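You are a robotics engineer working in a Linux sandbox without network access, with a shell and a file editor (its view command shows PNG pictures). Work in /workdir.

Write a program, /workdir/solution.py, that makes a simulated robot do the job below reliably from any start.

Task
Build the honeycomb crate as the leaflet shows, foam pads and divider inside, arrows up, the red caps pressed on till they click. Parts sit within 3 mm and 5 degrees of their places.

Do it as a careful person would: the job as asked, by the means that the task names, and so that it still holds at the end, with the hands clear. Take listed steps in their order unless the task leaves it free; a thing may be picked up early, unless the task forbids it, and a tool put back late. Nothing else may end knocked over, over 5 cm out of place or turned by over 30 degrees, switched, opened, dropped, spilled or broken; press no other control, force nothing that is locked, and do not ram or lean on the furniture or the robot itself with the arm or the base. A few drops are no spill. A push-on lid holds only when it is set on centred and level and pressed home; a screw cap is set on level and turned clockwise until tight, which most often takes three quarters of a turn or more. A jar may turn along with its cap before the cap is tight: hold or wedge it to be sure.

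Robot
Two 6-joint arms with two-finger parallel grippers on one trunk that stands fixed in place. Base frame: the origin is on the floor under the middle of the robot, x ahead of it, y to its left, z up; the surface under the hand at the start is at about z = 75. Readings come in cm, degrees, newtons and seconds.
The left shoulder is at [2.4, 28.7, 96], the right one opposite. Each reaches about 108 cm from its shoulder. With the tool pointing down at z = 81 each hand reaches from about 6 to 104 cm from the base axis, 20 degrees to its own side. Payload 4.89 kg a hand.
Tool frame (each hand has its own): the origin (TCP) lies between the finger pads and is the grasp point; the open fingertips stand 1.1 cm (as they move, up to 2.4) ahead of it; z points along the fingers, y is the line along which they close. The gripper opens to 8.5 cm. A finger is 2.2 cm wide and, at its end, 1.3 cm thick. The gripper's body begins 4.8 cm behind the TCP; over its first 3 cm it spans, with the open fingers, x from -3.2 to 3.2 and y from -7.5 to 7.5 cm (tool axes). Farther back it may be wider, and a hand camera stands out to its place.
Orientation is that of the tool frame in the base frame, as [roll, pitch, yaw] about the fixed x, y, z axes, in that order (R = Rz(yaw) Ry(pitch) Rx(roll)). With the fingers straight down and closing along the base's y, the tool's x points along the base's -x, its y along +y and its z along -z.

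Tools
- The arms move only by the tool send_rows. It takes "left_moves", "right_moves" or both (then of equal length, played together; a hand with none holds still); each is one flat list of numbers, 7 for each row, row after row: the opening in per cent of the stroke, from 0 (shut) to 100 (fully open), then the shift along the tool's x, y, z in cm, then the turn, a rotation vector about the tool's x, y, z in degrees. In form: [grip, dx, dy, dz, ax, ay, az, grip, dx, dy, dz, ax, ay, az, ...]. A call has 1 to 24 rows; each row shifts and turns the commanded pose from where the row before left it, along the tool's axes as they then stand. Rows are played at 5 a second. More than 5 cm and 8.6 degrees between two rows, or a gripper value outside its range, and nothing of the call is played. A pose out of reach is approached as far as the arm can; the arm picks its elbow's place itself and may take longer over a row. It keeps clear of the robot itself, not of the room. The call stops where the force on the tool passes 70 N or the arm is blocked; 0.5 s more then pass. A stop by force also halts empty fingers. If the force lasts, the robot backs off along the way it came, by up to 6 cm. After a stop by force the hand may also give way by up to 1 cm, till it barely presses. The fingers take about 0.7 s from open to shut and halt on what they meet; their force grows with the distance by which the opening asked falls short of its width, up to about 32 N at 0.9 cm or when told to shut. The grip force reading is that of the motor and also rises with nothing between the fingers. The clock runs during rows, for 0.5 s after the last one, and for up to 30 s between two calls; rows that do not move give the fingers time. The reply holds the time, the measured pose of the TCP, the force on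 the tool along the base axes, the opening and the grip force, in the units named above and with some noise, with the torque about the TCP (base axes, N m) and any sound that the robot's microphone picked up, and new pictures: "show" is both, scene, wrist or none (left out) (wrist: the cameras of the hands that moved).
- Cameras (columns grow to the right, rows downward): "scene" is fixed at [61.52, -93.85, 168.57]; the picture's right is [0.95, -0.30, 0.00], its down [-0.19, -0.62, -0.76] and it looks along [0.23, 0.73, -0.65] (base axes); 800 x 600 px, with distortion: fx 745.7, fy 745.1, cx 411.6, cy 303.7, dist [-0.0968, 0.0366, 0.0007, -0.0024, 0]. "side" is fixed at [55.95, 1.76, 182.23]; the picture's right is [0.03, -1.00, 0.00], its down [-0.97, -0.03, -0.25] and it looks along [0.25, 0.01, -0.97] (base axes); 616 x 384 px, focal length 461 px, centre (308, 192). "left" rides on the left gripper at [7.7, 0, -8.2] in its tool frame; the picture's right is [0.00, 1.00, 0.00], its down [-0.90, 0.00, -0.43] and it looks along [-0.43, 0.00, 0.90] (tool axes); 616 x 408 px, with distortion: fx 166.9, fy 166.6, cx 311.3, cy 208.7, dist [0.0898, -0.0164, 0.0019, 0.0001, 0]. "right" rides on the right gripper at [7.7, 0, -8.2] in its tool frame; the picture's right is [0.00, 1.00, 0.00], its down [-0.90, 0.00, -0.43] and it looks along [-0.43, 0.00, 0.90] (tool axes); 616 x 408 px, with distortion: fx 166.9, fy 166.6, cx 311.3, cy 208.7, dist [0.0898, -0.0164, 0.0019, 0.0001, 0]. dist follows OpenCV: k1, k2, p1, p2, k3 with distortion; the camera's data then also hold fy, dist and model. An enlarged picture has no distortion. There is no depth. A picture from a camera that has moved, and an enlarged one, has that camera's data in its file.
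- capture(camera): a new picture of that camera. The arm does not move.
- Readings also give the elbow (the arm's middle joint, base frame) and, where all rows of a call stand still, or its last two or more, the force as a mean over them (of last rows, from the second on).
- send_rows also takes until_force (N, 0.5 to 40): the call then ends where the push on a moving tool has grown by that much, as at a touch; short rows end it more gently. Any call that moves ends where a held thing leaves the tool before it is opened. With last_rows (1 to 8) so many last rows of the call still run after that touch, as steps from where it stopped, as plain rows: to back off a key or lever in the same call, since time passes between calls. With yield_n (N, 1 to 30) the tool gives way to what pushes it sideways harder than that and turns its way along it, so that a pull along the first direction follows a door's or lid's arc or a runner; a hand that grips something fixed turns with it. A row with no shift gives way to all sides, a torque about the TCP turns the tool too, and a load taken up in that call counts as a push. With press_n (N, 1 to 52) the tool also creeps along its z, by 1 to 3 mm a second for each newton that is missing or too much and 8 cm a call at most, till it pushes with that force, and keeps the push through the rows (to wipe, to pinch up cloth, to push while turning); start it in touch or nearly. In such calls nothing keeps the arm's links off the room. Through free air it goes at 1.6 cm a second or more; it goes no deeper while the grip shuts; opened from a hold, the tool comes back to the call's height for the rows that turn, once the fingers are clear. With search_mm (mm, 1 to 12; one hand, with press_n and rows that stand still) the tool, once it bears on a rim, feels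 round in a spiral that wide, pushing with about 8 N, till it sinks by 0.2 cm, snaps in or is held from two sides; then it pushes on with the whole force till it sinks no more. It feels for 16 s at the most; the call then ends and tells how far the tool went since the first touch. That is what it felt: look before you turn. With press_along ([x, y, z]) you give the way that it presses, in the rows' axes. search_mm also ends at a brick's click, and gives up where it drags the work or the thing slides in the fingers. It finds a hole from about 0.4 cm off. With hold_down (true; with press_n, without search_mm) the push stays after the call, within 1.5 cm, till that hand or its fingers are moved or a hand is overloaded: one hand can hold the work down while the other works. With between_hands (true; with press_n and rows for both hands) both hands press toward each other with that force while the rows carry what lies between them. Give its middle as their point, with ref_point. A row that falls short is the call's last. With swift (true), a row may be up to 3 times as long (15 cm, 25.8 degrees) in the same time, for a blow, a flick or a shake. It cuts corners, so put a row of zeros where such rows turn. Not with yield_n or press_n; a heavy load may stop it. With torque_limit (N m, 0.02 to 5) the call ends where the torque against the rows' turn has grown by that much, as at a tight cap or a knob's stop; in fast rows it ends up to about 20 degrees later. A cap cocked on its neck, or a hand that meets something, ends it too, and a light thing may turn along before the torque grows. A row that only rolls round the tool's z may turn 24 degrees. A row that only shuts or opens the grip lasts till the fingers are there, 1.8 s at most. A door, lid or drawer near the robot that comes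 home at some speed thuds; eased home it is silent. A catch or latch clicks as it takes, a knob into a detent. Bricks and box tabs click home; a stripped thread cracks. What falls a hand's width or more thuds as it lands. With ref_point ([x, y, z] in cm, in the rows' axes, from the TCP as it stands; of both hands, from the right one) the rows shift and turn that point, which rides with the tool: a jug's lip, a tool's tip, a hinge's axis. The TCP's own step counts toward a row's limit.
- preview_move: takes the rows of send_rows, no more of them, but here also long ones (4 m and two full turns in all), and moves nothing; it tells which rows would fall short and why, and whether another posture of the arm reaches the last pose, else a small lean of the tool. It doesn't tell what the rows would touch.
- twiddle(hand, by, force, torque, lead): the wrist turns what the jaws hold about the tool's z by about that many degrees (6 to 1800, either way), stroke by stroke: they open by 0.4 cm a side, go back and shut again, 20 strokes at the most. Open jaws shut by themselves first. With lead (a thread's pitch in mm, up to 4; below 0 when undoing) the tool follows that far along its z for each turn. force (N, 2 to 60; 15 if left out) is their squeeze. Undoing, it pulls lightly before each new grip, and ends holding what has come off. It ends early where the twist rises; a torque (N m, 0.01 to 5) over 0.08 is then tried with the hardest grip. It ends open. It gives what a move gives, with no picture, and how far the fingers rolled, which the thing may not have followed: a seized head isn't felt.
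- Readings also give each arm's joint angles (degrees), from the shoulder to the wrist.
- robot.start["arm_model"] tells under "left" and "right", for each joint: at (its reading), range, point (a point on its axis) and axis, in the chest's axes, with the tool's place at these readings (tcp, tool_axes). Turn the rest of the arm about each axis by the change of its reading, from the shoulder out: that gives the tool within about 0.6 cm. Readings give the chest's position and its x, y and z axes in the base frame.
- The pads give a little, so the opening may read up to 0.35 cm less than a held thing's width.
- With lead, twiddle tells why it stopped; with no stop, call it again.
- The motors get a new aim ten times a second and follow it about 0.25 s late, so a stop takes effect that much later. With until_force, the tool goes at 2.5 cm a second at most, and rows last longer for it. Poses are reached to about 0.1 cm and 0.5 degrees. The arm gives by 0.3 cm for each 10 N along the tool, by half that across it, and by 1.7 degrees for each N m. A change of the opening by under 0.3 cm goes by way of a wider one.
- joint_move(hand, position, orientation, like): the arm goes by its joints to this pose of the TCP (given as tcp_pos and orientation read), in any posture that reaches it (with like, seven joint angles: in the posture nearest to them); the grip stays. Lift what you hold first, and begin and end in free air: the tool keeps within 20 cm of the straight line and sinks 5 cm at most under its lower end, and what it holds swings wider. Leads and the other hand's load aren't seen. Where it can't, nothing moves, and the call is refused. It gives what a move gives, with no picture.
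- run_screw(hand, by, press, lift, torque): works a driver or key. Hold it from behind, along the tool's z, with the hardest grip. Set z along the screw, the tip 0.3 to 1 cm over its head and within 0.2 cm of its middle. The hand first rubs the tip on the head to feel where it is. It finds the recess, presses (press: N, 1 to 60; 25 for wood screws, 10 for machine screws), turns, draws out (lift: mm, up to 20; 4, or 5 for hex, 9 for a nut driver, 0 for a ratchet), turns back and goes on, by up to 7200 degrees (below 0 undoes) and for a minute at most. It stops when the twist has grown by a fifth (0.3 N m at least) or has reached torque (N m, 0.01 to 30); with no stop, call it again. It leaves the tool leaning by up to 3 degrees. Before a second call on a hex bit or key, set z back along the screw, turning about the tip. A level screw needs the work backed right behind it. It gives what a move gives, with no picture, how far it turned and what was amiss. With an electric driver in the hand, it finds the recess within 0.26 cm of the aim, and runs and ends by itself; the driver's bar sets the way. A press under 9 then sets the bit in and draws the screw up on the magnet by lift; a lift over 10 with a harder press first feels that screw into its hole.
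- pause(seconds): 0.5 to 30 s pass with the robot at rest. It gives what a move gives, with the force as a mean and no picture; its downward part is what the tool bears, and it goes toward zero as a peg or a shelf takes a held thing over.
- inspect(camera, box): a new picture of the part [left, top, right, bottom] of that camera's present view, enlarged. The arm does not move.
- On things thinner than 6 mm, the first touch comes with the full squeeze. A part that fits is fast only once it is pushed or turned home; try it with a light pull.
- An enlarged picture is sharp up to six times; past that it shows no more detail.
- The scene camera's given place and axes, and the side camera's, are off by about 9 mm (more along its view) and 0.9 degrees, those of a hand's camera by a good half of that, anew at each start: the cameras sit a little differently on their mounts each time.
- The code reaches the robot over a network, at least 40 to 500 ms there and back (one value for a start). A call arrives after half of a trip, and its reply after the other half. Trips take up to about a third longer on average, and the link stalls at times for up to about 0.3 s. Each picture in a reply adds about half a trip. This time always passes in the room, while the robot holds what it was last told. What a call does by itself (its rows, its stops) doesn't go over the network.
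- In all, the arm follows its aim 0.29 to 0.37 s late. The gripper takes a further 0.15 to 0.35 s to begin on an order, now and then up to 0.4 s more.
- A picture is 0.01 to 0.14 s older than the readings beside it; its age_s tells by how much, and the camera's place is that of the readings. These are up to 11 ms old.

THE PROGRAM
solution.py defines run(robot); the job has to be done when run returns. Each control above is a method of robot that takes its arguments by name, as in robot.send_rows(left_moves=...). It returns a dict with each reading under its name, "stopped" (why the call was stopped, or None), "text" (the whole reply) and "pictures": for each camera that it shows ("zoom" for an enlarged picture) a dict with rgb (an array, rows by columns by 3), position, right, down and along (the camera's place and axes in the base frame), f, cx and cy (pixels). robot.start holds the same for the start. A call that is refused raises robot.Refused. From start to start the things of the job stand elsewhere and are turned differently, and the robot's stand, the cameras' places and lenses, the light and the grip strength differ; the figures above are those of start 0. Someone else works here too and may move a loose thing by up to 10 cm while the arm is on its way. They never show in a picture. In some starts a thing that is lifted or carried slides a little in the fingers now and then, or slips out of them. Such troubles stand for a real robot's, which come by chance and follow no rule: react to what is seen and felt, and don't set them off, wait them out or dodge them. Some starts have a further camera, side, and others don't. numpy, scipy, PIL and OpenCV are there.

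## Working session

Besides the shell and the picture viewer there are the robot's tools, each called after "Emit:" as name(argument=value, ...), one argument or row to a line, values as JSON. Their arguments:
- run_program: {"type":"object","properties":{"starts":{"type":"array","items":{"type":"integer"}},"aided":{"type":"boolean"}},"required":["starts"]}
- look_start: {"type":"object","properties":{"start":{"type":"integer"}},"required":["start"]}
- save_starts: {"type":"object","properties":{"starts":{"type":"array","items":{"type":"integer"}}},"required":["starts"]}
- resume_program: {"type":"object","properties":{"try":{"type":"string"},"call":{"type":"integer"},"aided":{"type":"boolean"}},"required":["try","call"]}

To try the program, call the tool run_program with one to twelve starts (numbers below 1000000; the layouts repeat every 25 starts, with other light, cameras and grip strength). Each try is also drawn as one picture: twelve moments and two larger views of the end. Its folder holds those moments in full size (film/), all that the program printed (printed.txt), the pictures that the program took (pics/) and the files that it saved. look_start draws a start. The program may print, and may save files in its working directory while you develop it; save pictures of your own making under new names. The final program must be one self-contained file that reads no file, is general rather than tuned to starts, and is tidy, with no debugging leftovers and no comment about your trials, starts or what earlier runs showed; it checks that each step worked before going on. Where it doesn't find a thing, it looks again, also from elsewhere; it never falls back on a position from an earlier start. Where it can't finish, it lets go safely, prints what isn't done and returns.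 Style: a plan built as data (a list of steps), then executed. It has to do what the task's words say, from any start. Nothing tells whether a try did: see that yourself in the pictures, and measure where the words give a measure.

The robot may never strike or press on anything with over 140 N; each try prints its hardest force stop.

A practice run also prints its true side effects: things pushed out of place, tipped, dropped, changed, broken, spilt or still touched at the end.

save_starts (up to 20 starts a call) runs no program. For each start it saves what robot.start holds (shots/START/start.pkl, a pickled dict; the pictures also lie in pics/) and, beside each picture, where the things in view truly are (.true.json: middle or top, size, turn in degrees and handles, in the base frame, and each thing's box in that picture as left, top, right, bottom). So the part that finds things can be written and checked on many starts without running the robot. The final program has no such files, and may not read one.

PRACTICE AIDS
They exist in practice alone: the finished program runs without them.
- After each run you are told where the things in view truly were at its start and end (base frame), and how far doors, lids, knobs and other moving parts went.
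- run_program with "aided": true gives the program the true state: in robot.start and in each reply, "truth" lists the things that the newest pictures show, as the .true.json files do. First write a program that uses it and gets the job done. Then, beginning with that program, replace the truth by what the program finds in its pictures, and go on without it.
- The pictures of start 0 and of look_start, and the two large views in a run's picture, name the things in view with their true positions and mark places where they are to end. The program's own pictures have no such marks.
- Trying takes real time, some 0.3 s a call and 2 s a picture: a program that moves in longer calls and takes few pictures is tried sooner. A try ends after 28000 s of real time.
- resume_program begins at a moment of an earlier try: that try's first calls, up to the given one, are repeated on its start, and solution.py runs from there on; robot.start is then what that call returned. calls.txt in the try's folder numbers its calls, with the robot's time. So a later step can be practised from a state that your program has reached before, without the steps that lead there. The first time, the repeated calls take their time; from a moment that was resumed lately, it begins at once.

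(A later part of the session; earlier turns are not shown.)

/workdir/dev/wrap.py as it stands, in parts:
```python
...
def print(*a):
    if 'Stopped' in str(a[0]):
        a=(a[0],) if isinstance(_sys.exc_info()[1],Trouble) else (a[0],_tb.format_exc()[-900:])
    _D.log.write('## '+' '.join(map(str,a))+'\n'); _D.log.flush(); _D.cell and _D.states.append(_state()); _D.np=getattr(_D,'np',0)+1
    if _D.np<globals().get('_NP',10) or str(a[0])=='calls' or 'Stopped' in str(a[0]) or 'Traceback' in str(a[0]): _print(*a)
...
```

```bash
cd /workdir && python3 - <<'E'
# how large is the force reading in free air (calls without guard) in the instrumented runs?
import re,glob,numpy as np
v=[]
for f in glob.glob('runs/05[123]_*/log.txt'):
    for l in open(f):
        m=re.match(r'\d+ t=\S+ (left|right) rows=(\d+)  p=.*F=\[([^\]]*)\]',l)
        if m: v.append(np.linalg.norm([float(x) for x in m.group(3).split()]))
v=np.array(v);print(len(v),np.percentile(v,[50,90,99,99.9]),(v>4).sum())
E
```

```text
1952 [0.76811457 1.28023382 2.48432437 4.90922498] 13
```

```bash
cd /workdir && python3 - <<'E'
import re,glob,numpy as np
for f in sorted(glob.glob('runs/05[123]_*/log.txt')):
    L=open(f).read().splitlines()
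    for i,l in enumerate(L):
        m=re.match(r'\d+ t=\S+ (left|right) rows=(\d+)  p=.*F=\[([^\]]*)\]',l)
        if m and np.linalg.norm([float(x) for x in m.group(3).split()])>3.2:
            print(f[5:22],l[:130])
E
```

```text
051_start389021/l 285 t=553.3 right rows=1  p=[72.89, -24.38, 85.27] o=[-179.9, 0.2, -89.7] w=0.99 F=[-0.6 -0.1  4.6]  
051_start501223/l 279 t=535.1 right rows=1  p=[72.98, -24.08, 85.25] o=[180.0, 0.1, -90.2] w=0.99 F=[-1.2  0.1  3.9]  
051_start623415/l 318 t=638.8 right rows=1  p=[73.02, -24.34, 85.28] o=[179.9, -0.1, -90.1] w=1.03 F=[-0.7 -1.   5.3]  
052_start160/log. 208 t=442.1 right rows=1  p=[72.98, -24.29, 85.27] o=[179.9, 0.1, -89.7] w=0.99 F=[-0.8 -0.4  4.5]  
052_start167819/l 198 t=417.2 right rows=1  p=[73.07, -24.39, 85.21] o=[-179.2, -0.4, -90.0] w=1.0 F=[ 0.4 -0.4  4.3]  
052_start2167/log 263 t=670.4 right rows=1  p=[72.98, -24.4, 85.26] o=[-179.8, 0.2, -90.5] w=1.0 F=[-0.4  0.4  4.3]  
052_start389021/l 201 t=431.3 right rows=1  p=[73.02, -24.34, 85.28] o=[-179.8, 0.1, -90.5] w=0.99 F=[-0.4 -0.7  4.4]  
052_start501223/l 207 t=417.9 right rows=1  p=[73.01, -24.26, 85.27] o=[179.9, 0.1, -89.1] w=1.0 F=[ 0.1 -0.3  4.9]  
052_start612324/l 227 t=516.7 right rows=1  p=[72.96, -24.36, 85.28] o=[179.9, 0.0, -90.0] w=1.01 F=[-1.2  0.4  4.4]  
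053_start160/log. 223 t=488.0 right rows=1  p=[72.95, -24.29, 85.28] o=[-179.9, 0.0, -89.7] w=1.01 F=[-0.1  0.3  4.2]  
053_start2167/log 200 t=461.2 right rows=1  p=[73.02, -24.66, 85.23] o=[-179.6, -0.2, -89.9] w=0.98 F=[ 0.9 -0.5  4.8]  
053_start389021/l 108 t=250.2 right rows=1  p=[89.52, -30.58, 84.65] o=[-179.9, 0.0, 91.0] w=3.13 F=[-0.6  0.4  3.2]  
053_start389021/l 200 t=419.9 right rows=1  p=[73.05, -24.75, 85.29] o=[-179.8, -0.1, -90.0] w=0.98 F=[-1.3  0.1  3.4]  
053_start501223/l 205 t=426.8 right rows=1  p=[72.93, -24.04, 85.28] o=[179.9, 0.0, -90.2] w=1.01 F=[-0.3 -0.3  4.4]  
053_start612324/l 201 t=435.9 right rows=1  p=[73.04, -24.37, 85.27] o=[179.6, 0.4, -90.6] w=1.02 F=[ 0.2 -0.4  4.5]  
```

Emit:
run_program(
  starts=[300,301,302,303,304,305,306,307,308,309,310,311],
)

```text
start 300: the program ran to its end; ended at 1173 s after 542 calls; force stops 0; side effects: none; picture: runs/054_start300/film.png
truly, at the start (base frame, cm): corner post middle [90.5, -16.0, 82.1], turned -90.0 degrees; corner post middle [90.5, -20.0, 82.1], turned 0.0 degrees; corner post middle [89.5, -25.0, 82.1], turned 90.0 degrees; corner post middle [89.5, -31.0, 82.1], turned 180.0 degrees; short wall middle [66.4, -24.5, 80.8], turned -90.0 degrees; short wall middle [69.7, -24.5, 80.8], turned -90.0 degrees; white divider middle [73.0, -24.5, 80.0], turned -90.0 degrees; long wall middle [76.3, -24.5, 80.8], turned -90.0 degrees; long wall middle [79.6, -24.5, 80.8], turned -90.0 degrees; foam pad middle [89.0, 31.0, 76.0], turned -90.0 degrees; foam pad middle [97.9, 31.8, 76.0], turned -91.0 degrees; crate lid middle [75.2, 37.7, 77.2], turned -89.0 degrees; corner cap middle [91.2, 17.8, 75.9], turned -25.0 degrees; corner cap middle [91.8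, 8.1, 75.9], turned -12.0 degrees; corner cap middle [91.0, 1.1, 75.9], turned 27.0 degrees; corner cap middle [93.0, -4.8, 75.9], turned 6.0 degrees
truly, at the end (base frame, cm): corner post middle [81.7, 14.1, 86.6], turned 180.0 degrees; corner post middle [68.5, -5.9, 86.6], turned 0.0 degrees; corner post middle [81.7, -5.9, 86.6], turned 90.0 degrees; corner post middle [68.5, 14.1, 86.6], turned -90.0 degrees; short wall middle [75.1, -6.4, 85.3], turned 0.0 degrees; short wall middle [75.1, 14.6, 85.3], turned 0.0 degrees; white divider middle [75.1, 4.3, 84.5], turned -90.0 degrees; long wall middle [67.9, 4.1, 85.3], turned -90.0 degrees; long wall middle [82.2, 4.0, 85.3], turned -90.0 degrees; foam pad middle [78.8, 4.1, 81.3], turned -90.0 degrees; foam pad middle [71.3, 4.1, 81.3], turned -90.0 degrees; crate lid middle [75.2, 4.0, 92.5], turned -90.0 degrees; corner cap middle [67.9, 14.6, 92.7], turned -34.0 degrees; corner cap middle [82.3, 14.6, 92.7], turned -25.0 degrees; corner cap middle [82.3, -6.4, 92.7], turned 8.0 degrees; corner cap middle [67.9, -6.4, 92.7], turned 8.0 degrees
The crate is built.

start 301: the program ran to its end; ended at 1181 s after 591 calls; force stops 0; side effects: none; picture: runs/054_start301/film.png
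truly, at the start (base frame, cm): corner post middle [90.5, -16.0, 82.1], turned -90.0 degrees; corner post middle [90.5, -20.0, 82.1], turned 0.0 degrees; corner post middle [89.5, -25.0, 82.1], turned 90.0 degrees; corner post middle [89.5, -31.0, 82.1], turned 180.0 degrees; short wall middle [66.4, -24.5, 80.8], turned -90.0 degrees; short wall middle [69.7, -24.5, 80.8], turned -90.0 degrees; white divider middle [73.0, -24.5, 80.0], turned -90.0 degrees; long wall middle [76.3, -24.5, 80.8], turned -90.0 degrees; long wall middle [79.6, -24.5, 80.8], turned -90.0 degrees; foam pad middle [86.3, 30.6, 76.0], turned -86.0 degrees; foam pad middle [95.5, 36.4, 76.0], turned -96.0 degrees; crate lid middle [71.5, 33.5, 77.2], turned -92.0 degrees; corner cap middle [89.2, 17.2, 75.9], turned 23.0 degrees; corner cap middle [92.6, 7.7, 75.9], turned -3.0 degrees; corner cap middle [95.2, 0.3, 75.9], turned 7.0 degrees; corner cap middle [91.9, -7.3, 75.9], turned -17.0 degrees
truly, at the end (base frame, cm): corner post middle [81.9, 13.8, 86.6], turned -180.0 degrees; corner post middle [68.5, -6.0, 86.6], turned 0.0 degrees; corner post middle [81.8, -6.1, 86.6], turned 90.0 degrees; corner post middle [68.6, 13.9, 86.6], turned -91.0 degrees; short wall middle [75.2, -6.6, 85.3], turned 0.0 degrees; short wall middle [75.3, 14.4, 85.3], turned 0.0 degrees; white divider middle [75.3, 3.8, 84.5], turned -90.0 degrees; long wall middle [68.0, 3.9, 85.3], turned -90.0 degrees; long wall middle [82.4, 3.9, 85.3], turned -91.0 degrees; foam pad middle [79.0, 3.9, 81.3], turned -90.0 degrees; foam pad middle [71.5, 3.9, 81.3], turned -90.0 degrees; crate lid middle [75.3, 3.9, 92.5], turned -90.0 degrees; corner cap middle [68.1, 14.4, 92.7], turned 15.0 degrees; corner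 cap middle [82.4, -6.6, 92.7], turned -41.0 degrees; corner cap middle [82.5, 14.4, 92.7], turned -5.0 degrees; corner cap middle [67.9, -6.6, 92.7], turned 54.0 degrees
the pad is not where it was; trying again
The crate is built.

start 302: the program ran to its end; ended at 1431 s after 632 calls; force stops 0; side effects: none; picture: runs/054_start302/film.png
truly, at the start (base frame, cm): corner post middle [90.5, -16.0, 82.1], turned -90.0 degrees; corner post middle [90.5, -20.0, 82.1], turned 0.0 degrees; corner post middle [89.5, -25.0, 82.1], turned 90.0 degrees; corner post middle [89.5, -31.0, 82.1], turned 180.0 degrees; short wall middle [66.4, -24.5, 80.8], turned -90.0 degrees; short wall middle [69.7, -24.5, 80.8], turned -90.0 degrees; white divider middle [73.0, -24.5, 80.0], turned -90.0 degrees; long wall middle [76.3, -24.5, 80.8], turned -90.0 degrees; long wall middle [79.6, -24.5, 80.8], turned -90.0 degrees; foam pad middle [88.8, 35.3, 76.0], turned -92.0 degrees; foam pad middle [97.1, 30.4, 76.0], turned -87.0 degrees; crate lid middle [74.6, 37.6, 77.2], turned -87.0 degrees; corner cap middle [96.3, 13.4, 75.9], turned -24.0 degrees; corner cap middle [96.1, 2.3, 75.9], turned -12.0 degrees; corner cap middle [89.5, 3.1, 75.9], turned -7.0 degrees; corner cap middle [91.1, -8.4, 75.9], turned 17.0 degrees
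truly, at the end (base frame, cm): corner post middle [81.9, -5.9, 86.6], turned 90.0 degrees; corner post middle [68.5, -5.9, 86.6], turned 0.0 degrees; corner post middle [81.8, 14.1, 86.6], turned 178.0 degrees; corner post middle [68.5, 14.1, 86.6], turned -90.0 degrees; short wall middle [75.1, -6.5, 85.3], turned 0.0 degrees; short wall middle [75.1, 14.7, 85.3], turned -180.0 degrees; white divider middle [75.2, 4.1, 84.5], turned -90.0 degrees; long wall middle [68.0, 4.1, 85.3], turned -90.0 degrees; long wall middle [82.3, 4.1, 85.3], turned -90.0 degrees; foam pad middle [78.8, 4.1, 81.3], turned -90.0 degrees; foam pad middle [71.5, 4.0, 81.3], turned -89.0 degrees; crate lid middle [75.2, 4.1, 92.5], turned -90.0 degrees; corner cap middle [67.9, 14.6, 92.7], turned -4.0 degrees; corner cap middle [82.4, -6.4, 92.7], turned -64.0 degrees; corner cap middle [82.3, 14.6, 92.7], turned -7.0 degrees; corner cap middle [67.9, -6.4, 92.7], turned 29.0 degrees
the fingers did not get hold of the short wall; trying again
the cap is not where it was; trying again
The crate is built.

start 303: the program ran to its end; ended at 1124 s after 555 calls; force stops 0; side effects: none; picture: runs/054_start303/film.png
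truly, at the start (base frame, cm): corner post middle [90.5, -16.0, 82.1], turned -90.0 degrees; corner post middle [90.5, -20.0, 82.1], turned 0.0 degrees; corner post middle [89.5, -25.0, 82.1], turned 90.0 degrees; corner post middle [89.5, -31.0, 82.1], turned 180.0 degrees; short wall middle [66.4, -24.5, 80.8], turned -90.0 degrees; short wall middle [69.7, -24.5, 80.8], turned -90.0 degrees; white divider middle [73.0, -24.5, 80.0], turned -90.0 degrees; long wall middle [76.3, -24.5, 80.8], turned -90.0 degrees; long wall middle [79.6, -24.5, 80.8], turned -90.0 degrees; foam pad middle [87.2, 35.3, 76.0], turned -78.0 degrees; foam pad middle [97.1, 36.6, 76.0], turned -93.0 degrees; crate lid middle [72.3, 37.4, 77.2], turned -90.0 degrees; corner cap middle [90.4, 15.6, 75.9], turned -29.0 degrees; corner cap middle [95.2, 7.3, 75.9], turned 7.0 degrees; corner cap middle [90.1, 8.5, 75.9], turned -20.0 degrees; corner cap middle [92.3, -1.1, 75.9], turned 2.0 degrees
truly, at the end (base frame, cm): corner post middle [81.8, 14.0, 86.6], turned 179.0 degrees; corner post middle [68.4, -5.9, 86.6], turned 0.0 degrees; corner post middle [81.7, -5.9, 86.6], turned 89.0 degrees; corner post middle [68.5, 14.0, 86.6], turned -90.0 degrees; short wall middle [75.1, -6.4, 85.3], turned 0.0 degrees; short wall middle [75.1, 14.6, 85.3], turned 0.0 degrees; white divider middle [75.1, 4.2, 84.5], turned -90.0 degrees; long wall middle [67.9, 4.1, 85.3], turned -90.0 degrees; long wall middle [82.3, 4.1, 85.3], turned -90.0 degrees; foam pad middle [78.8, 4.2, 81.3], turned -90.0 degrees; foam pad middle [71.5, 4.1, 81.3], turned -90.0 degrees; crate lid middle [75.1, 4.0, 92.5], turned -90.0 degrees; corner cap middle [67.9, 14.6, 92.7], turned -36.0 degrees; corner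 cap middle [82.4, 14.6, 92.7], turned -18.0 degrees; corner cap middle [67.9, -6.4, 92.7], turned 8.0 degrees; corner cap middle [82.3, -6.4, 92.7], turned 10.0 degrees
The crate is built.

start 304: the program ran to its end; ended at 810 s after 352 calls; force stops 0; side effects: none; picture: runs/054_start304/film.png
truly, at the start (base frame, cm): corner post middle [90.5, -16.0, 82.1], turned -90.0 degrees; corner post middle [90.5, -20.0, 82.1], turned 0.0 degrees; corner post middle [89.5, -25.0, 82.1], turned 90.0 degrees; corner post middle [89.5, -31.0, 82.1], turned 180.0 degrees; short wall middle [66.4, -24.5, 80.8], turned -90.0 degrees; short wall middle [69.7, -24.5, 80.8], turned -90.0 degrees; white divider middle [73.0, -24.5, 80.0], turned -90.0 degrees; long wall middle [76.3, -24.5, 80.8], turned -90.0 degrees; long wall middle [79.6, -24.5, 80.8], turned -90.0 degrees; foam pad middle [89.7, 31.7, 76.0], turned -89.0 degrees; foam pad middle [97.5, 35.0, 76.0], turned -85.0 degrees; crate lid middle [75.1, 38.0, 77.2], turned -93.0 degrees; corner cap middle [96.1, 3.9, 75.9], turned 6.0 degrees; corner cap middle [91.1, 14.7, 75.9], turned -3.0 degrees; corner cap middle [90.2, 8.5, 75.9], turned -9.0 degrees; corner cap middle [89.6, -8.5, 75.9], turned -4.0 degrees
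truly, at the end (base frame, cm): corner post middle [81.9, 14.0, 86.6], turned -180.0 degrees; corner post middle [68.5, 14.1, 86.6], turned -90.0 degrees; corner post middle [68.5, -5.9, 86.6], turned 0.0 degrees; corner post middle [82.5, -34.7, 76.5], turned 152.0 degrees; short wall middle [66.4, -24.5, 80.8], turned -90.0 degrees; short wall middle [69.7, -24.5, 80.8], turned -90.0 degrees; white divider middle [73.0, -24.5, 80.0], turned -90.0 degrees; long wall middle [76.3, -24.5, 80.8], turned -90.0 degrees; long wall middle [79.7, -24.5, 80.8], turned -90.0 degrees; foam pad middle [78.9, 4.1, 81.3], turned -90.0 degrees; foam pad middle [71.5, 4.1, 81.3], turned -90.0 degrees; crate lid middle [75.1, 38.0, 77.2], turned -93.0 degrees; corner cap middle [92.2, 39.9, 75.9], turned 59.0 degrees; corner cap middle [89.2, 34.0, 75.9], turned -15.0 degrees; corner cap middle [89.1, 27.0, 75.9], turned -17.0 degrees; corner cap middle [95.0, 24.9, 75.9], turned 4.0 degrees
the pad is not where it was; trying again
the post slipped out of the fingers; trying again
no hand can get at the post; trying again
no hand can get at the post; trying again
no hand can get at the post; trying again
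no hand can get at the post; trying again
no hand can get at the post; trying again
no hand can get at the post; trying again
no hand can get at the post; trying again
Stopped: no hand can get at the post. Not done: set a corner post; stand the divider; look over the crate; slide in a long wall; slide in a long wall; look over the crate; slide in a short wall; slide in a short wall; look over the crate; put on the lid; press on a cap; press on a cap; press on a cap; press on a cap; look over the crate

start 305: the program ran to its end; ended at 1153 s after 547 calls; force stops 0; side effects: none; picture: runs/054_start305/film.png
truly, at the start (base frame, cm): corner post middle [90.5, -16.0, 82.1], turned -90.0 degrees; corner post middle [90.5, -20.0, 82.1], turned 0.0 degrees; corner post middle [89.5, -25.0, 82.1], turned 90.0 degrees; corner post middle [89.5, -31.0, 82.1], turned 180.0 degrees; short wall middle [66.4, -24.5, 80.8], turned -90.0 degrees; short wall middle [69.7, -24.5, 80.8], turned -90.0 degrees; white divider middle [73.0, -24.5, 80.0], turned -90.0 degrees; long wall middle [76.3, -24.5, 80.8], turned -90.0 degrees; long wall middle [79.6, -24.5, 80.8], turned -90.0 degrees; foam pad middle [88.9, 31.3, 76.0], turned -94.0 degrees; foam pad middle [100.7, 31.1, 76.0], turned -71.0 degrees; crate lid middle [73.5, 36.2, 77.2], turned -83.0 degrees; corner cap middle [92.2, 18.6, 75.9], turned 16.0 degrees; corner cap middle [93.2, 10.5, 75.9], turned 16.0 degrees; corner cap middle [89.7, 1.3, 75.9], turned 1.0 degrees; corner cap middle [92.7, -4.1, 75.9], turned 29.0 degrees
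truly, at the end (base frame, cm): corner post middle [81.7, 14.1, 86.6], turned -180.0 degrees; corner post middle [68.6, -6.0, 86.6], turned 1.0 degrees; corner post middle [81.9, -5.9, 86.6], turned 90.0 degrees; corner post middle [68.4, 13.9, 86.6], turned -90.0 degrees; short wall middle [75.2, -6.4, 85.3], turned -180.0 degrees; short wall middle [75.1, 14.6, 85.3], turned 1.0 degrees; white divider middle [75.2, 4.1, 84.5], turned -90.0 degrees; long wall middle [68.0, 4.0, 85.3], turned -90.0 degrees; long wall middle [82.3, 4.1, 85.3], turned -90.0 degrees; foam pad middle [78.8, 4.0, 81.3], turned -89.0 degrees; foam pad middle [71.5, 4.0, 81.3], turned -90.0 degrees; crate lid middle [75.1, 4.0, 92.5], turned -89.0 degrees; corner cap middle [67.9, 14.5, 92.7], turned 33.0 degrees; corner cap middle [82.3, 14.6, 92.7], turned 1.0 degrees; corner cap middle [82.4, -6.4, 92.7], turned -3.0 degrees; corner cap middle [68.0, -6.5, 92.7], turned 30.0 degrees
The crate is built.

start 306: the program ran to its end; ended at 1328 s after 563 calls; force stops 0; side effects: none; picture: runs/054_start306/film.png
truly, at the start (base frame, cm): corner post middle [90.5, -16.0, 82.1], turned -90.0 degrees; corner post middle [90.5, -20.0, 82.1], turned 0.0 degrees; corner post middle [89.5, -25.0, 82.1], turned 90.0 degrees; corner post middle [89.5, -31.0, 82.1], turned 180.0 degrees; short wall middle [66.4, -24.5, 80.8], turned -90.0 degrees; short wall middle [69.7, -24.5, 80.8], turned -90.0 degrees; white divider middle [73.0, -24.5, 80.0], turned -90.0 degrees; long wall middle [76.3, -24.5, 80.8], turned -90.0 degrees; long wall middle [79.6, -24.5, 80.8], turned -90.0 degrees; foam pad middle [90.6, 33.1, 76.0], turned -90.0 degrees; foam pad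 middle [97.0, 31.0, 76.0], turned -90.0 degrees; crate lid middle [74.3, 33.0, 77.2], turned -86.0 degrees; corner cap middle [90.1, 17.0, 75.9], turned -24.0 degrees; corner cap middle [94.0, 11.4, 75.9], turned 7.0 degrees; corner cap middle [92.6, 5.8, 75.9], turned 11.0 degrees; corner cap middle [93.5, -1.3, 75.9], turned -28.0 degrees
truly, at the end (base frame, cm): corner post middle [81.8, 14.1, 86.6], turned 180.0 degrees; corner post middle [68.5, -5.9, 86.6], turned 0.0 degrees; corner post middle [81.8, -5.8, 86.6], turned 89.0 degrees; corner post middle [68.5, 14.0, 86.6], turned -90.0 degrees; short wall middle [75.1, -6.4, 85.3], turned -180.0 degrees; short wall middle [75.1, 14.7, 85.3], turned -180.0 degrees; white divider middle [75.1, 4.2, 84.5], turned -90.0 degrees; long wall middle [67.9, 4.1, 85.3], turned -90.0 degrees; long wall middle [82.3, 4.2, 85.3], turned -90.0 degrees; foam pad middle [78.8, 4.1, 81.3], turned 90.0 degrees; foam pad middle [71.5, 4.2, 81.3], turned -90.0 degrees; crate lid middle [75.2, 4.0, 92.5], turned -90.0 degrees; corner cap middle [67.9, 14.6, 92.7], turned -32.0 degrees; corner cap middle [82.3, 14.6, 92.7], turned -10.0 degrees; corner cap middle [67.9, -6.4, 92.7], turned 74.0 degrees; corner cap middle [82.3, -6.4, 92.7], turned -17.0 degrees
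The crate is built.

start 307: the program ran to its end; ended at 1224 s after 570 calls; force stops 0; side effects: none; picture: runs/054_start307/film.png
truly, at the start (base frame, cm): corner post middle [90.5, -16.0, 82.1], turned -90.0 degrees; corner post middle [90.5, -20.0, 82.1], turned 0.0 degrees; corner post middle [89.5, -25.0, 82.1], turned 90.0 degrees; corner post middle [89.5, -31.0, 82.1], turned 180.0 degrees; short wall middle [66.4, -24.5, 80.8], turned -90.0 degrees; short wall middle [69.7, -24.5, 80.8], turned -90.0 degrees; white divider middle [73.0, -24.5, 80.0], turned -90.0 degrees; long wall middle [76.3, -24.5, 80.8], turned -90.0 degrees; long wall middle [79.6, -24.5, 80.8], turned -90.0 degrees; foam pad middle [90.1, 32.3, 76.0], turned -93.0 degrees; foam pad middle [97.0, 31.0, 76.0], turned -90.0 degrees; crate lid middle [72.6, 36.0, 77.2], turned -83.0 degrees; corner cap middle [89.5, 17.5, 75.9], turned -2.0 degrees; corner cap middle [94.8, 8.5, 75.9], turned -32.0 degrees; corner cap middle [95.7, 2.6, 75.9], turned 2.0 degrees; corner cap middle [94.4, -4.5, 75.9], turned 21.0 degrees
truly, at the end (base frame, cm): corner post middle [81.8, -5.9, 86.6], turned 90.0 degrees; corner post middle [68.5, -5.9, 86.6], turned 0.0 degrees; corner post middle [81.7, 14.1, 86.6], turned 177.0 degrees; corner post middle [68.5, 14.1, 86.6], turned -90.0 degrees; short wall middle [75.1, -6.4, 85.3], turned 180.0 degrees; short wall middle [75.1, 14.7, 85.3], turned 0.0 degrees; white divider middle [75.1, 4.0, 84.5], turned -90.0 degrees; long wall middle [67.9, 4.1, 85.3], turned -90.0 degrees; long wall middle [82.3, 4.0, 85.3], turned -90.0 degrees; foam pad middle [78.8, 3.9, 81.3], turned -90.0 degrees; foam pad middle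 [71.5, 4.1, 81.3], turned -90.0 degrees; crate lid middle [75.2, 4.1, 92.5], turned -90.0 degrees; corner cap middle [67.9, 14.6, 92.7], turned -13.0 degrees; corner cap middle [82.3, 14.6, 92.7], turned -46.0 degrees; corner cap middle [82.3, -6.4, 92.7], turned -50.0 degrees; corner cap middle [67.9, -6.4, 92.7], turned 63.0 degrees
The crate is built.

start 308: the program ran to its end; ended at 1200 s after 554 calls; force stops 0; side effects: none; picture: runs/054_start308/film.png
truly, at the start (base frame, cm): corner post middle [90.5, -16.0, 82.1], turned -90.0 degrees; corner post middle [90.5, -20.0, 82.1], turned 0.0 degrees; corner post middle [89.5, -25.0, 82.1], turned 90.0 degrees; corner post middle [89.5, -31.0, 82.1], turned 180.0 degrees; short wall middle [66.4, -24.5, 80.8], turned -90.0 degrees; short wall middle [69.7, -24.5, 80.8], turned -90.0 degrees; white divider middle [73.0, -24.5, 80.0], turned -90.0 degrees; long wall middle [76.3, -24.5, 80.8], turned -90.0 degrees; long wall middle [79.6, -24.5, 80.8], turned -90.0 degrees; foam pad middle [88.8, 30.4, 76.0], turned -92.0 degrees; foam pad middle [99.1, 31.7, 76.0], turned -74.0 degrees; crate lid middle [72.7, 36.7, 77.2], turned -83.0 degrees; corner cap middle [89.7, 12.7, 75.9], turned 6.0 degrees; corner cap middle [94.6, 10.5, 75.9], turned -14.0 degrees; corner cap middle [92.4, 1.3, 75.9], turned -16.0 degrees; corner cap middle [89.6, -5.9, 75.9], turned 0.0 degrees
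truly, at the end (base frame, cm): corner post middle [81.8, 14.0, 86.6], turned -180.0 degrees; corner post middle [68.6, -6.0, 86.6], turned 0.0 degrees; corner post middle [81.9, -5.9, 86.6], turned 89.0 degrees; corner post middle [68.5, 13.8, 86.6], turned -90.0 degrees; short wall middle [75.2, -6.5, 85.3], turned 0.0 degrees; short wall middle [75.1, 14.5, 85.3], turned 0.0 degrees; white divider middle [75.2, 4.1, 84.5], turned -90.0 degrees; long wall middle [68.0, 3.9, 85.3], turned -90.0 degrees; long wall middle [82.4, 4.0, 85.3], turned -90.0 degrees; foam pad middle [78.9, 4.0, 81.3], turned -89.0 degrees; foam pad middle [71.5, 4.0, 81.3], turned -90.0 degrees; crate lid middle [75.3, 4.0, 92.5], turned -90.0 degrees; corner cap middle [68.0, 14.4, 92.7], turned -13.0 degrees; corner cap middle [82.4, 14.6, 92.7], turned -28.0 degrees; corner cap middle [68.0, -6.5, 92.7], turned 16.0 degrees; corner cap middle [82.4, -6.5, 92.7], turned -33.0 degrees
the pad slipped out of the fingers; trying again
the cap is not where it was; trying again
The crate is built.

start 309: the program ran to its end; ended at 1510 s after 675 calls; force stops 0; side effects: none; picture: runs/054_start309/film.png
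truly, at the start (base frame, cm): corner post middle [90.5, -16.0, 82.1], turned -90.0 degrees; corner post middle [90.5, -20.0, 82.1], turned 0.0 degrees; corner post middle [89.5, -25.0, 82.1], turned 90.0 degrees; corner post middle [89.5, -31.0, 82.1], turned 180.0 degrees; short wall middle [66.4, -24.5, 80.8], turned -90.0 degrees; short wall middle [69.7, -24.5, 80.8], turned -90.0 degrees; white divider middle [73.0, -24.5, 80.0], turned -90.0 degrees; long wall middle [76.3, -24.5, 80.8], turned -90.0 degrees; long wall middle [79.6, -24.5, 80.8], turned -90.0 degrees; foam pad middle [87.8, 31.2, 76.0], turned -98.0 degrees; foam pad middle [96.5, 29.1, 76.0], turned -96.0 degrees; crate lid middle [73.0, 36.2, 77.2], turned -92.0 degrees; corner cap middle [92.8, 12.0, 75.9], turned 15.0 degrees; corner cap middle [90.0, 6.0, 75.9], turned -1.0 degrees; corner cap middle [95.5, 0.8, 75.9], turned 18.0 degrees; corner cap middle [96.6, -4.6, 75.9], turned 11.0 degrees
truly, at the end (base frame, cm): corner post middle [81.7, 14.1, 86.6], turned 179.0 degrees; corner post middle [68.4, -5.9, 86.6], turned 0.0 degrees; corner post middle [81.8, -5.9, 86.6], turned 89.0 degrees; corner post middle [68.4, 14.0, 86.6], turned -89.0 degrees; short wall middle [75.1, -6.4, 85.3], turned -180.0 degrees; short wall middle [75.1, 14.6, 85.3], turned -180.0 degrees; white divider middle [75.1, 4.1, 84.5], turned -90.0 degrees; long wall middle [67.9, 4.1, 85.3], turned -90.0 degrees; long wall middle [82.3, 4.1, 85.3], turned -90.0 degrees; foam pad middle [78.8, 4.2, 81.3], turned -90.0 degrees; foam pad middle [71.3, 4.1, 81.3], turned -90.0 degrees; crate lid middle [75.2, 4.0, 92.5], turned -90.0 degrees; corner cap middle [67.9, 14.5, 92.7], turned 6.0 degrees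; corner cap middle [67.9, -6.4, 92.7], turned 54.0 degrees; corner cap middle [82.3, 14.6, 92.7], turned 10.0 degrees; corner cap middle [82.3, -6.4, 92.7], turned 54.0 degrees
the short wall slipped out of the fingers; trying again
the short wall slipped out of the fingers; trying again
the short wall is not where it was; trying again
the cap slipped out of the fingers; trying again
The crate is built.

start 310: the program ran to its end; ended at 1138 s after 534 calls; force stops 0; side effects: none; picture: runs/054_start310/film.png
truly, at the start (base frame, cm): corner post middle [90.5, -16.0, 82.1], turned -90.0 degrees; corner post middle [90.5, -20.0, 82.1], turned 0.0 degrees; corner post middle [89.5, -25.0, 82.1], turned 90.0 degrees; corner post middle [89.5, -31.0, 82.1], turned 180.0 degrees; short wall middle [66.4, -24.5, 80.8], turned -90.0 degrees; short wall middle [69.7, -24.5, 80.8], turned -90.0 degrees; white divider middle [73.0, -24.5, 80.0], turned -90.0 degrees; long wall middle [76.3, -24.5, 80.8], turned -90.0 degrees; long wall middle [79.6, -24.5, 80.8], turned -90.0 degrees; foam pad middle [88.7, 28.0, 76.0], turned -87.0 degrees; foam pad middle [97.0, 36.5, 76.0], turned -100.0 degrees; crate lid middle [73.5, 38.2, 77.2], turned -88.0 degrees; corner cap middle [92.2, 13.0, 75.9], turned -3.0 degrees; corner cap middle [95.6, 7.7, 75.9], turned -4.0 degrees; corner cap middle [91.6, 0.3, 75.9], turned -12.0 degrees; corner cap middle [97.9, -1.9, 75.9], turned -5.0 degrees
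truly, at the end (base frame, cm): corner post middle [81.9, 14.0, 86.6], turned -180.0 degrees; corner post middle [68.6, -5.9, 86.6], turned 1.0 degrees; corner post middle [81.9, -5.8, 86.6], turned 89.0 degrees; corner post middle [68.6, 14.0, 86.6], turned -90.0 degrees; short wall middle [75.2, -6.4, 85.3], turned 0.0 degrees; short wall middle [75.2, 14.6, 85.3], turned 0.0 degrees; white divider middle [75.3, 4.0, 84.5], turned -90.0 degrees; long wall middle [68.0, 4.0, 85.3], turned -90.0 degrees; long wall middle [82.4, 4.1, 85.3], turned -90.0 degrees; foam pad middle [79.0, 4.0, 81.3], turned -90.0 degrees; foam pad middle [71.6, 4.0, 81.3], turned -89.0 degrees; crate lid middle [75.3, 4.0, 92.5], turned -90.0 degrees; corner cap middle [82.4, 14.5, 92.7], turned -9.0 degrees; corner cap middle [68.0, 14.5, 92.7], turned -17.0 degrees; corner cap middle [68.0, -6.5, 92.7], turned 44.0 degrees; corner cap middle [82.5, -6.4, 92.7], turned -6.0 degrees
The crate is built.

start 311: the program ran to its end; ended at 1283 s after 581 calls; force stops 0; side effects: none; picture: runs/054_start311/film.png
truly, at the start (base frame, cm): corner post middle [90.5, -16.0, 82.1], turned -90.0 degrees; corner post middle [90.5, -20.0, 82.1], turned 0.0 degrees; corner post middle [89.5, -25.0, 82.1], turned 90.0 degrees; corner post middle [89.5, -31.0, 82.1], turned 180.0 degrees; short wall middle [66.4, -24.5, 80.8], turned -90.0 degrees; short wall middle [69.7, -24.5, 80.8], turned -90.0 degrees; white divider middle [73.0, -24.5, 80.0], turned -90.0 degrees; long wall middle [76.3, -24.5, 80.8], turned -90.0 degrees; long wall middle [79.6, -24.5, 80.8], turned -90.0 degrees; foam pad middle [90.3, 28.9, 76.0], turned -89.0 degrees; foam pad middle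 [98.8, 26.1, 76.0], turned -96.0 degrees; crate lid middle [75.4, 36.1, 77.2], turned -90.0 degrees; corner cap middle [96.5, 2.1, 75.9], turned 8.0 degrees; corner cap middle [92.1, 11.6, 75.9], turned 14.0 degrees; corner cap middle [90.5, 2.5, 75.9], turned 20.0 degrees; corner cap middle [89.4, -5.9, 75.9], turned -6.0 degrees
truly, at the end (base frame, cm): corner post middle [81.8, 14.1, 86.6], turned 180.0 degrees; corner post middle [68.5, -5.9, 86.6], turned 0.0 degrees; corner post middle [81.8, -5.9, 86.6], turned 88.0 degrees; corner post middle [68.5, 14.1, 86.6], turned -90.0 degrees; short wall middle [75.1, -6.4, 85.3], turned -180.0 degrees; short wall middle [75.1, 14.7, 85.3], turned 0.0 degrees; white divider middle [75.1, 4.1, 84.5], turned -90.0 degrees; long wall middle [67.9, 4.2, 85.3], turned -90.0 degrees; long wall middle [82.3, 4.1, 85.3], turned -90.0 degrees; foam pad middle [78.8, 4.2, 81.3], turned -90.0 degrees; foam pad middle [71.4, 4.2, 81.3], turned -90.0 degrees; crate lid middle [75.2, 4.1, 92.5], turned -90.0 degrees; corner cap middle [82.3, -6.4, 92.7], turned 21.0 degrees; corner cap middle [67.9, 14.6, 92.7], turned 5.0 degrees; corner cap middle [82.3, 14.6, 92.7], turned -6.0 degrees; corner cap middle [67.9, -6.4, 92.7], turned -13.0 degrees
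the cap is not where it was; trying again
The crate is built.
```

View /workdir/runs/054_start304/film.png

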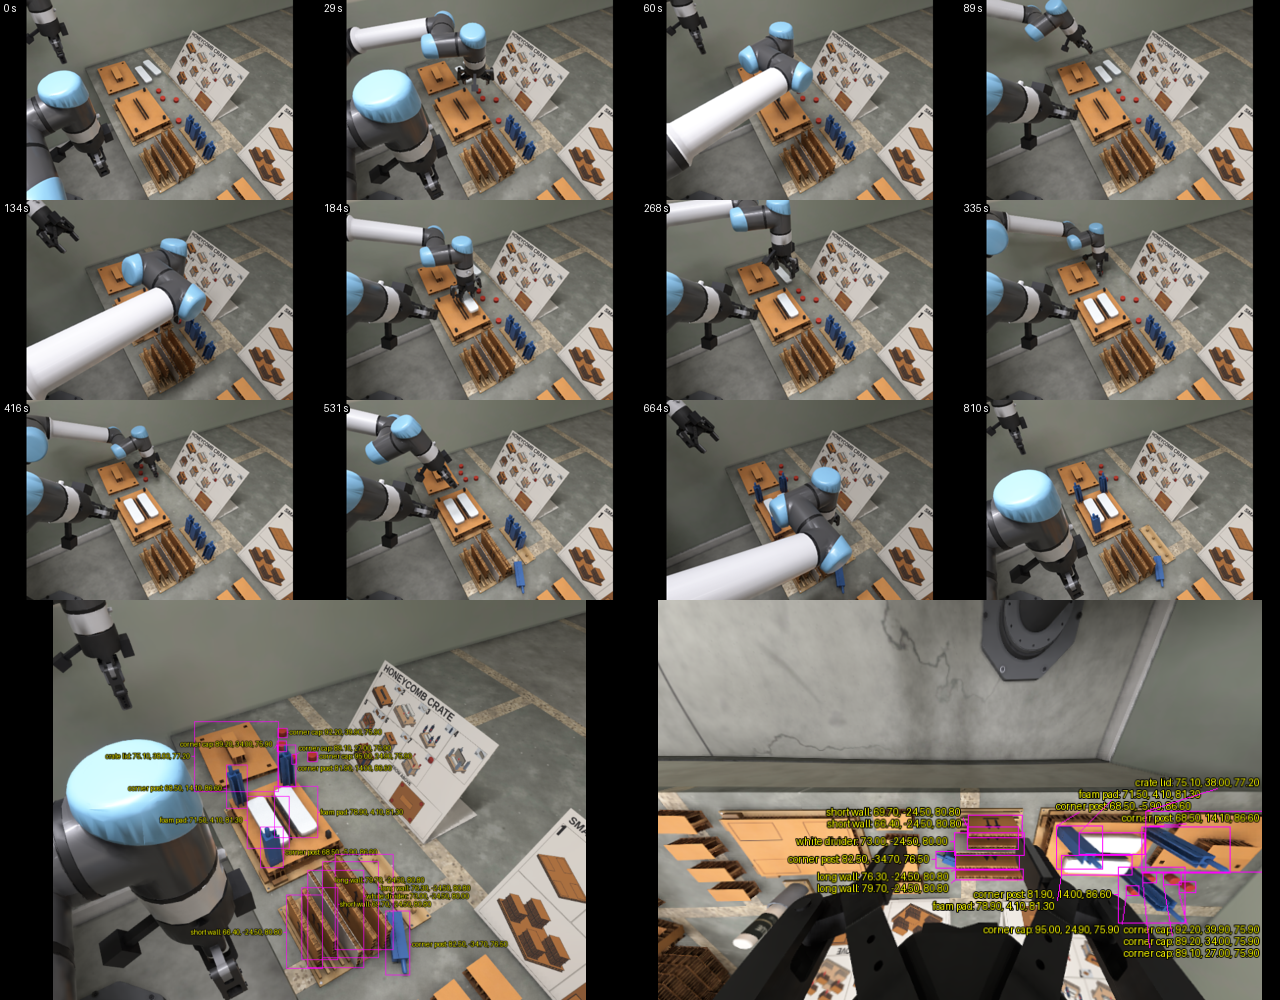

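```bash
cd /workdir; ls runs/054_start304 runs/054_start304/film; ls runs/054_start304/pics | tail -30; tail -40 runs/054_start304/calls.txt | cut -c1-200
```

```text
runs/054_start304:
calls.txt
film
film.png
pics
printed.txt
solution.py

runs/054_start304/film:
00_0s.png
01_29s.png
02_60s.png
03_89s.png
04_134s.png
05_184s.png
06_268s.png
07_335s.png
08_416s.png
09_531s.png
10_664s.png
11_810s.png
348_zoom.json
348_zoom.png
350_zoom.json
350_zoom.png
352_zoom.json
352_zoom.png
356_zoom.json
356_zoom.png
358_zoom.json
358_zoom.png
368_zoom.json
368_zoom.png
372_zoom.json
372_zoom.png
375_zoom.json
375_zoom.png
377_zoom.json
377_zoom.png
379_zoom.json
379_zoom.png
381_zoom.json
381_zoom.png
384_zoom.json
384_zoom.png
388_zoom.json
388_zoom.png
391_zoom.json
391_zoom.png
393_zoom.json
393_zoom.png
313 700.1 s send_rows
314 701.0 s send_rows
315 701.1 s inspect
316 704.5 s send_rows
317 704.6 s inspect
318 712.4 s send_rows
319 716.3 s send_rows
320 717.6 s send_rows
321 719.0 s send_rows
322 720.9 s send_rows
323 722.0 s send_rows
324 724.2 s send_rows
325 730.0 s send_rows
326 731.8 s send_rows
327 731.9 s inspect
328 737.5 s send_rows
329 739.8 s send_rows
330 739.9 s inspect
331 745.5 s send_rows
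332 747.2 s send_rows
333 747.3 s inspect
334 750.7 s send_rows
335 750.8 s inspect
336 754.7 s send_rows
337 754.8 s inspect
338 760.0 s send_rows
339 760.1 s inspect
340 765.8 s send_rows
341 769.1 s send_rows
342 769.2 s inspect
343 775.5 s send_rows
344 781.0 s send_rows
345 781.1 s inspect
346 786.8 s send_rows
347 789.7 s send_rows
348 789.8 s inspect
349 794.4 s send_rows
350 794.5 s inspect
351 806.6 s send_rows
352 809.9 s send_rows
```

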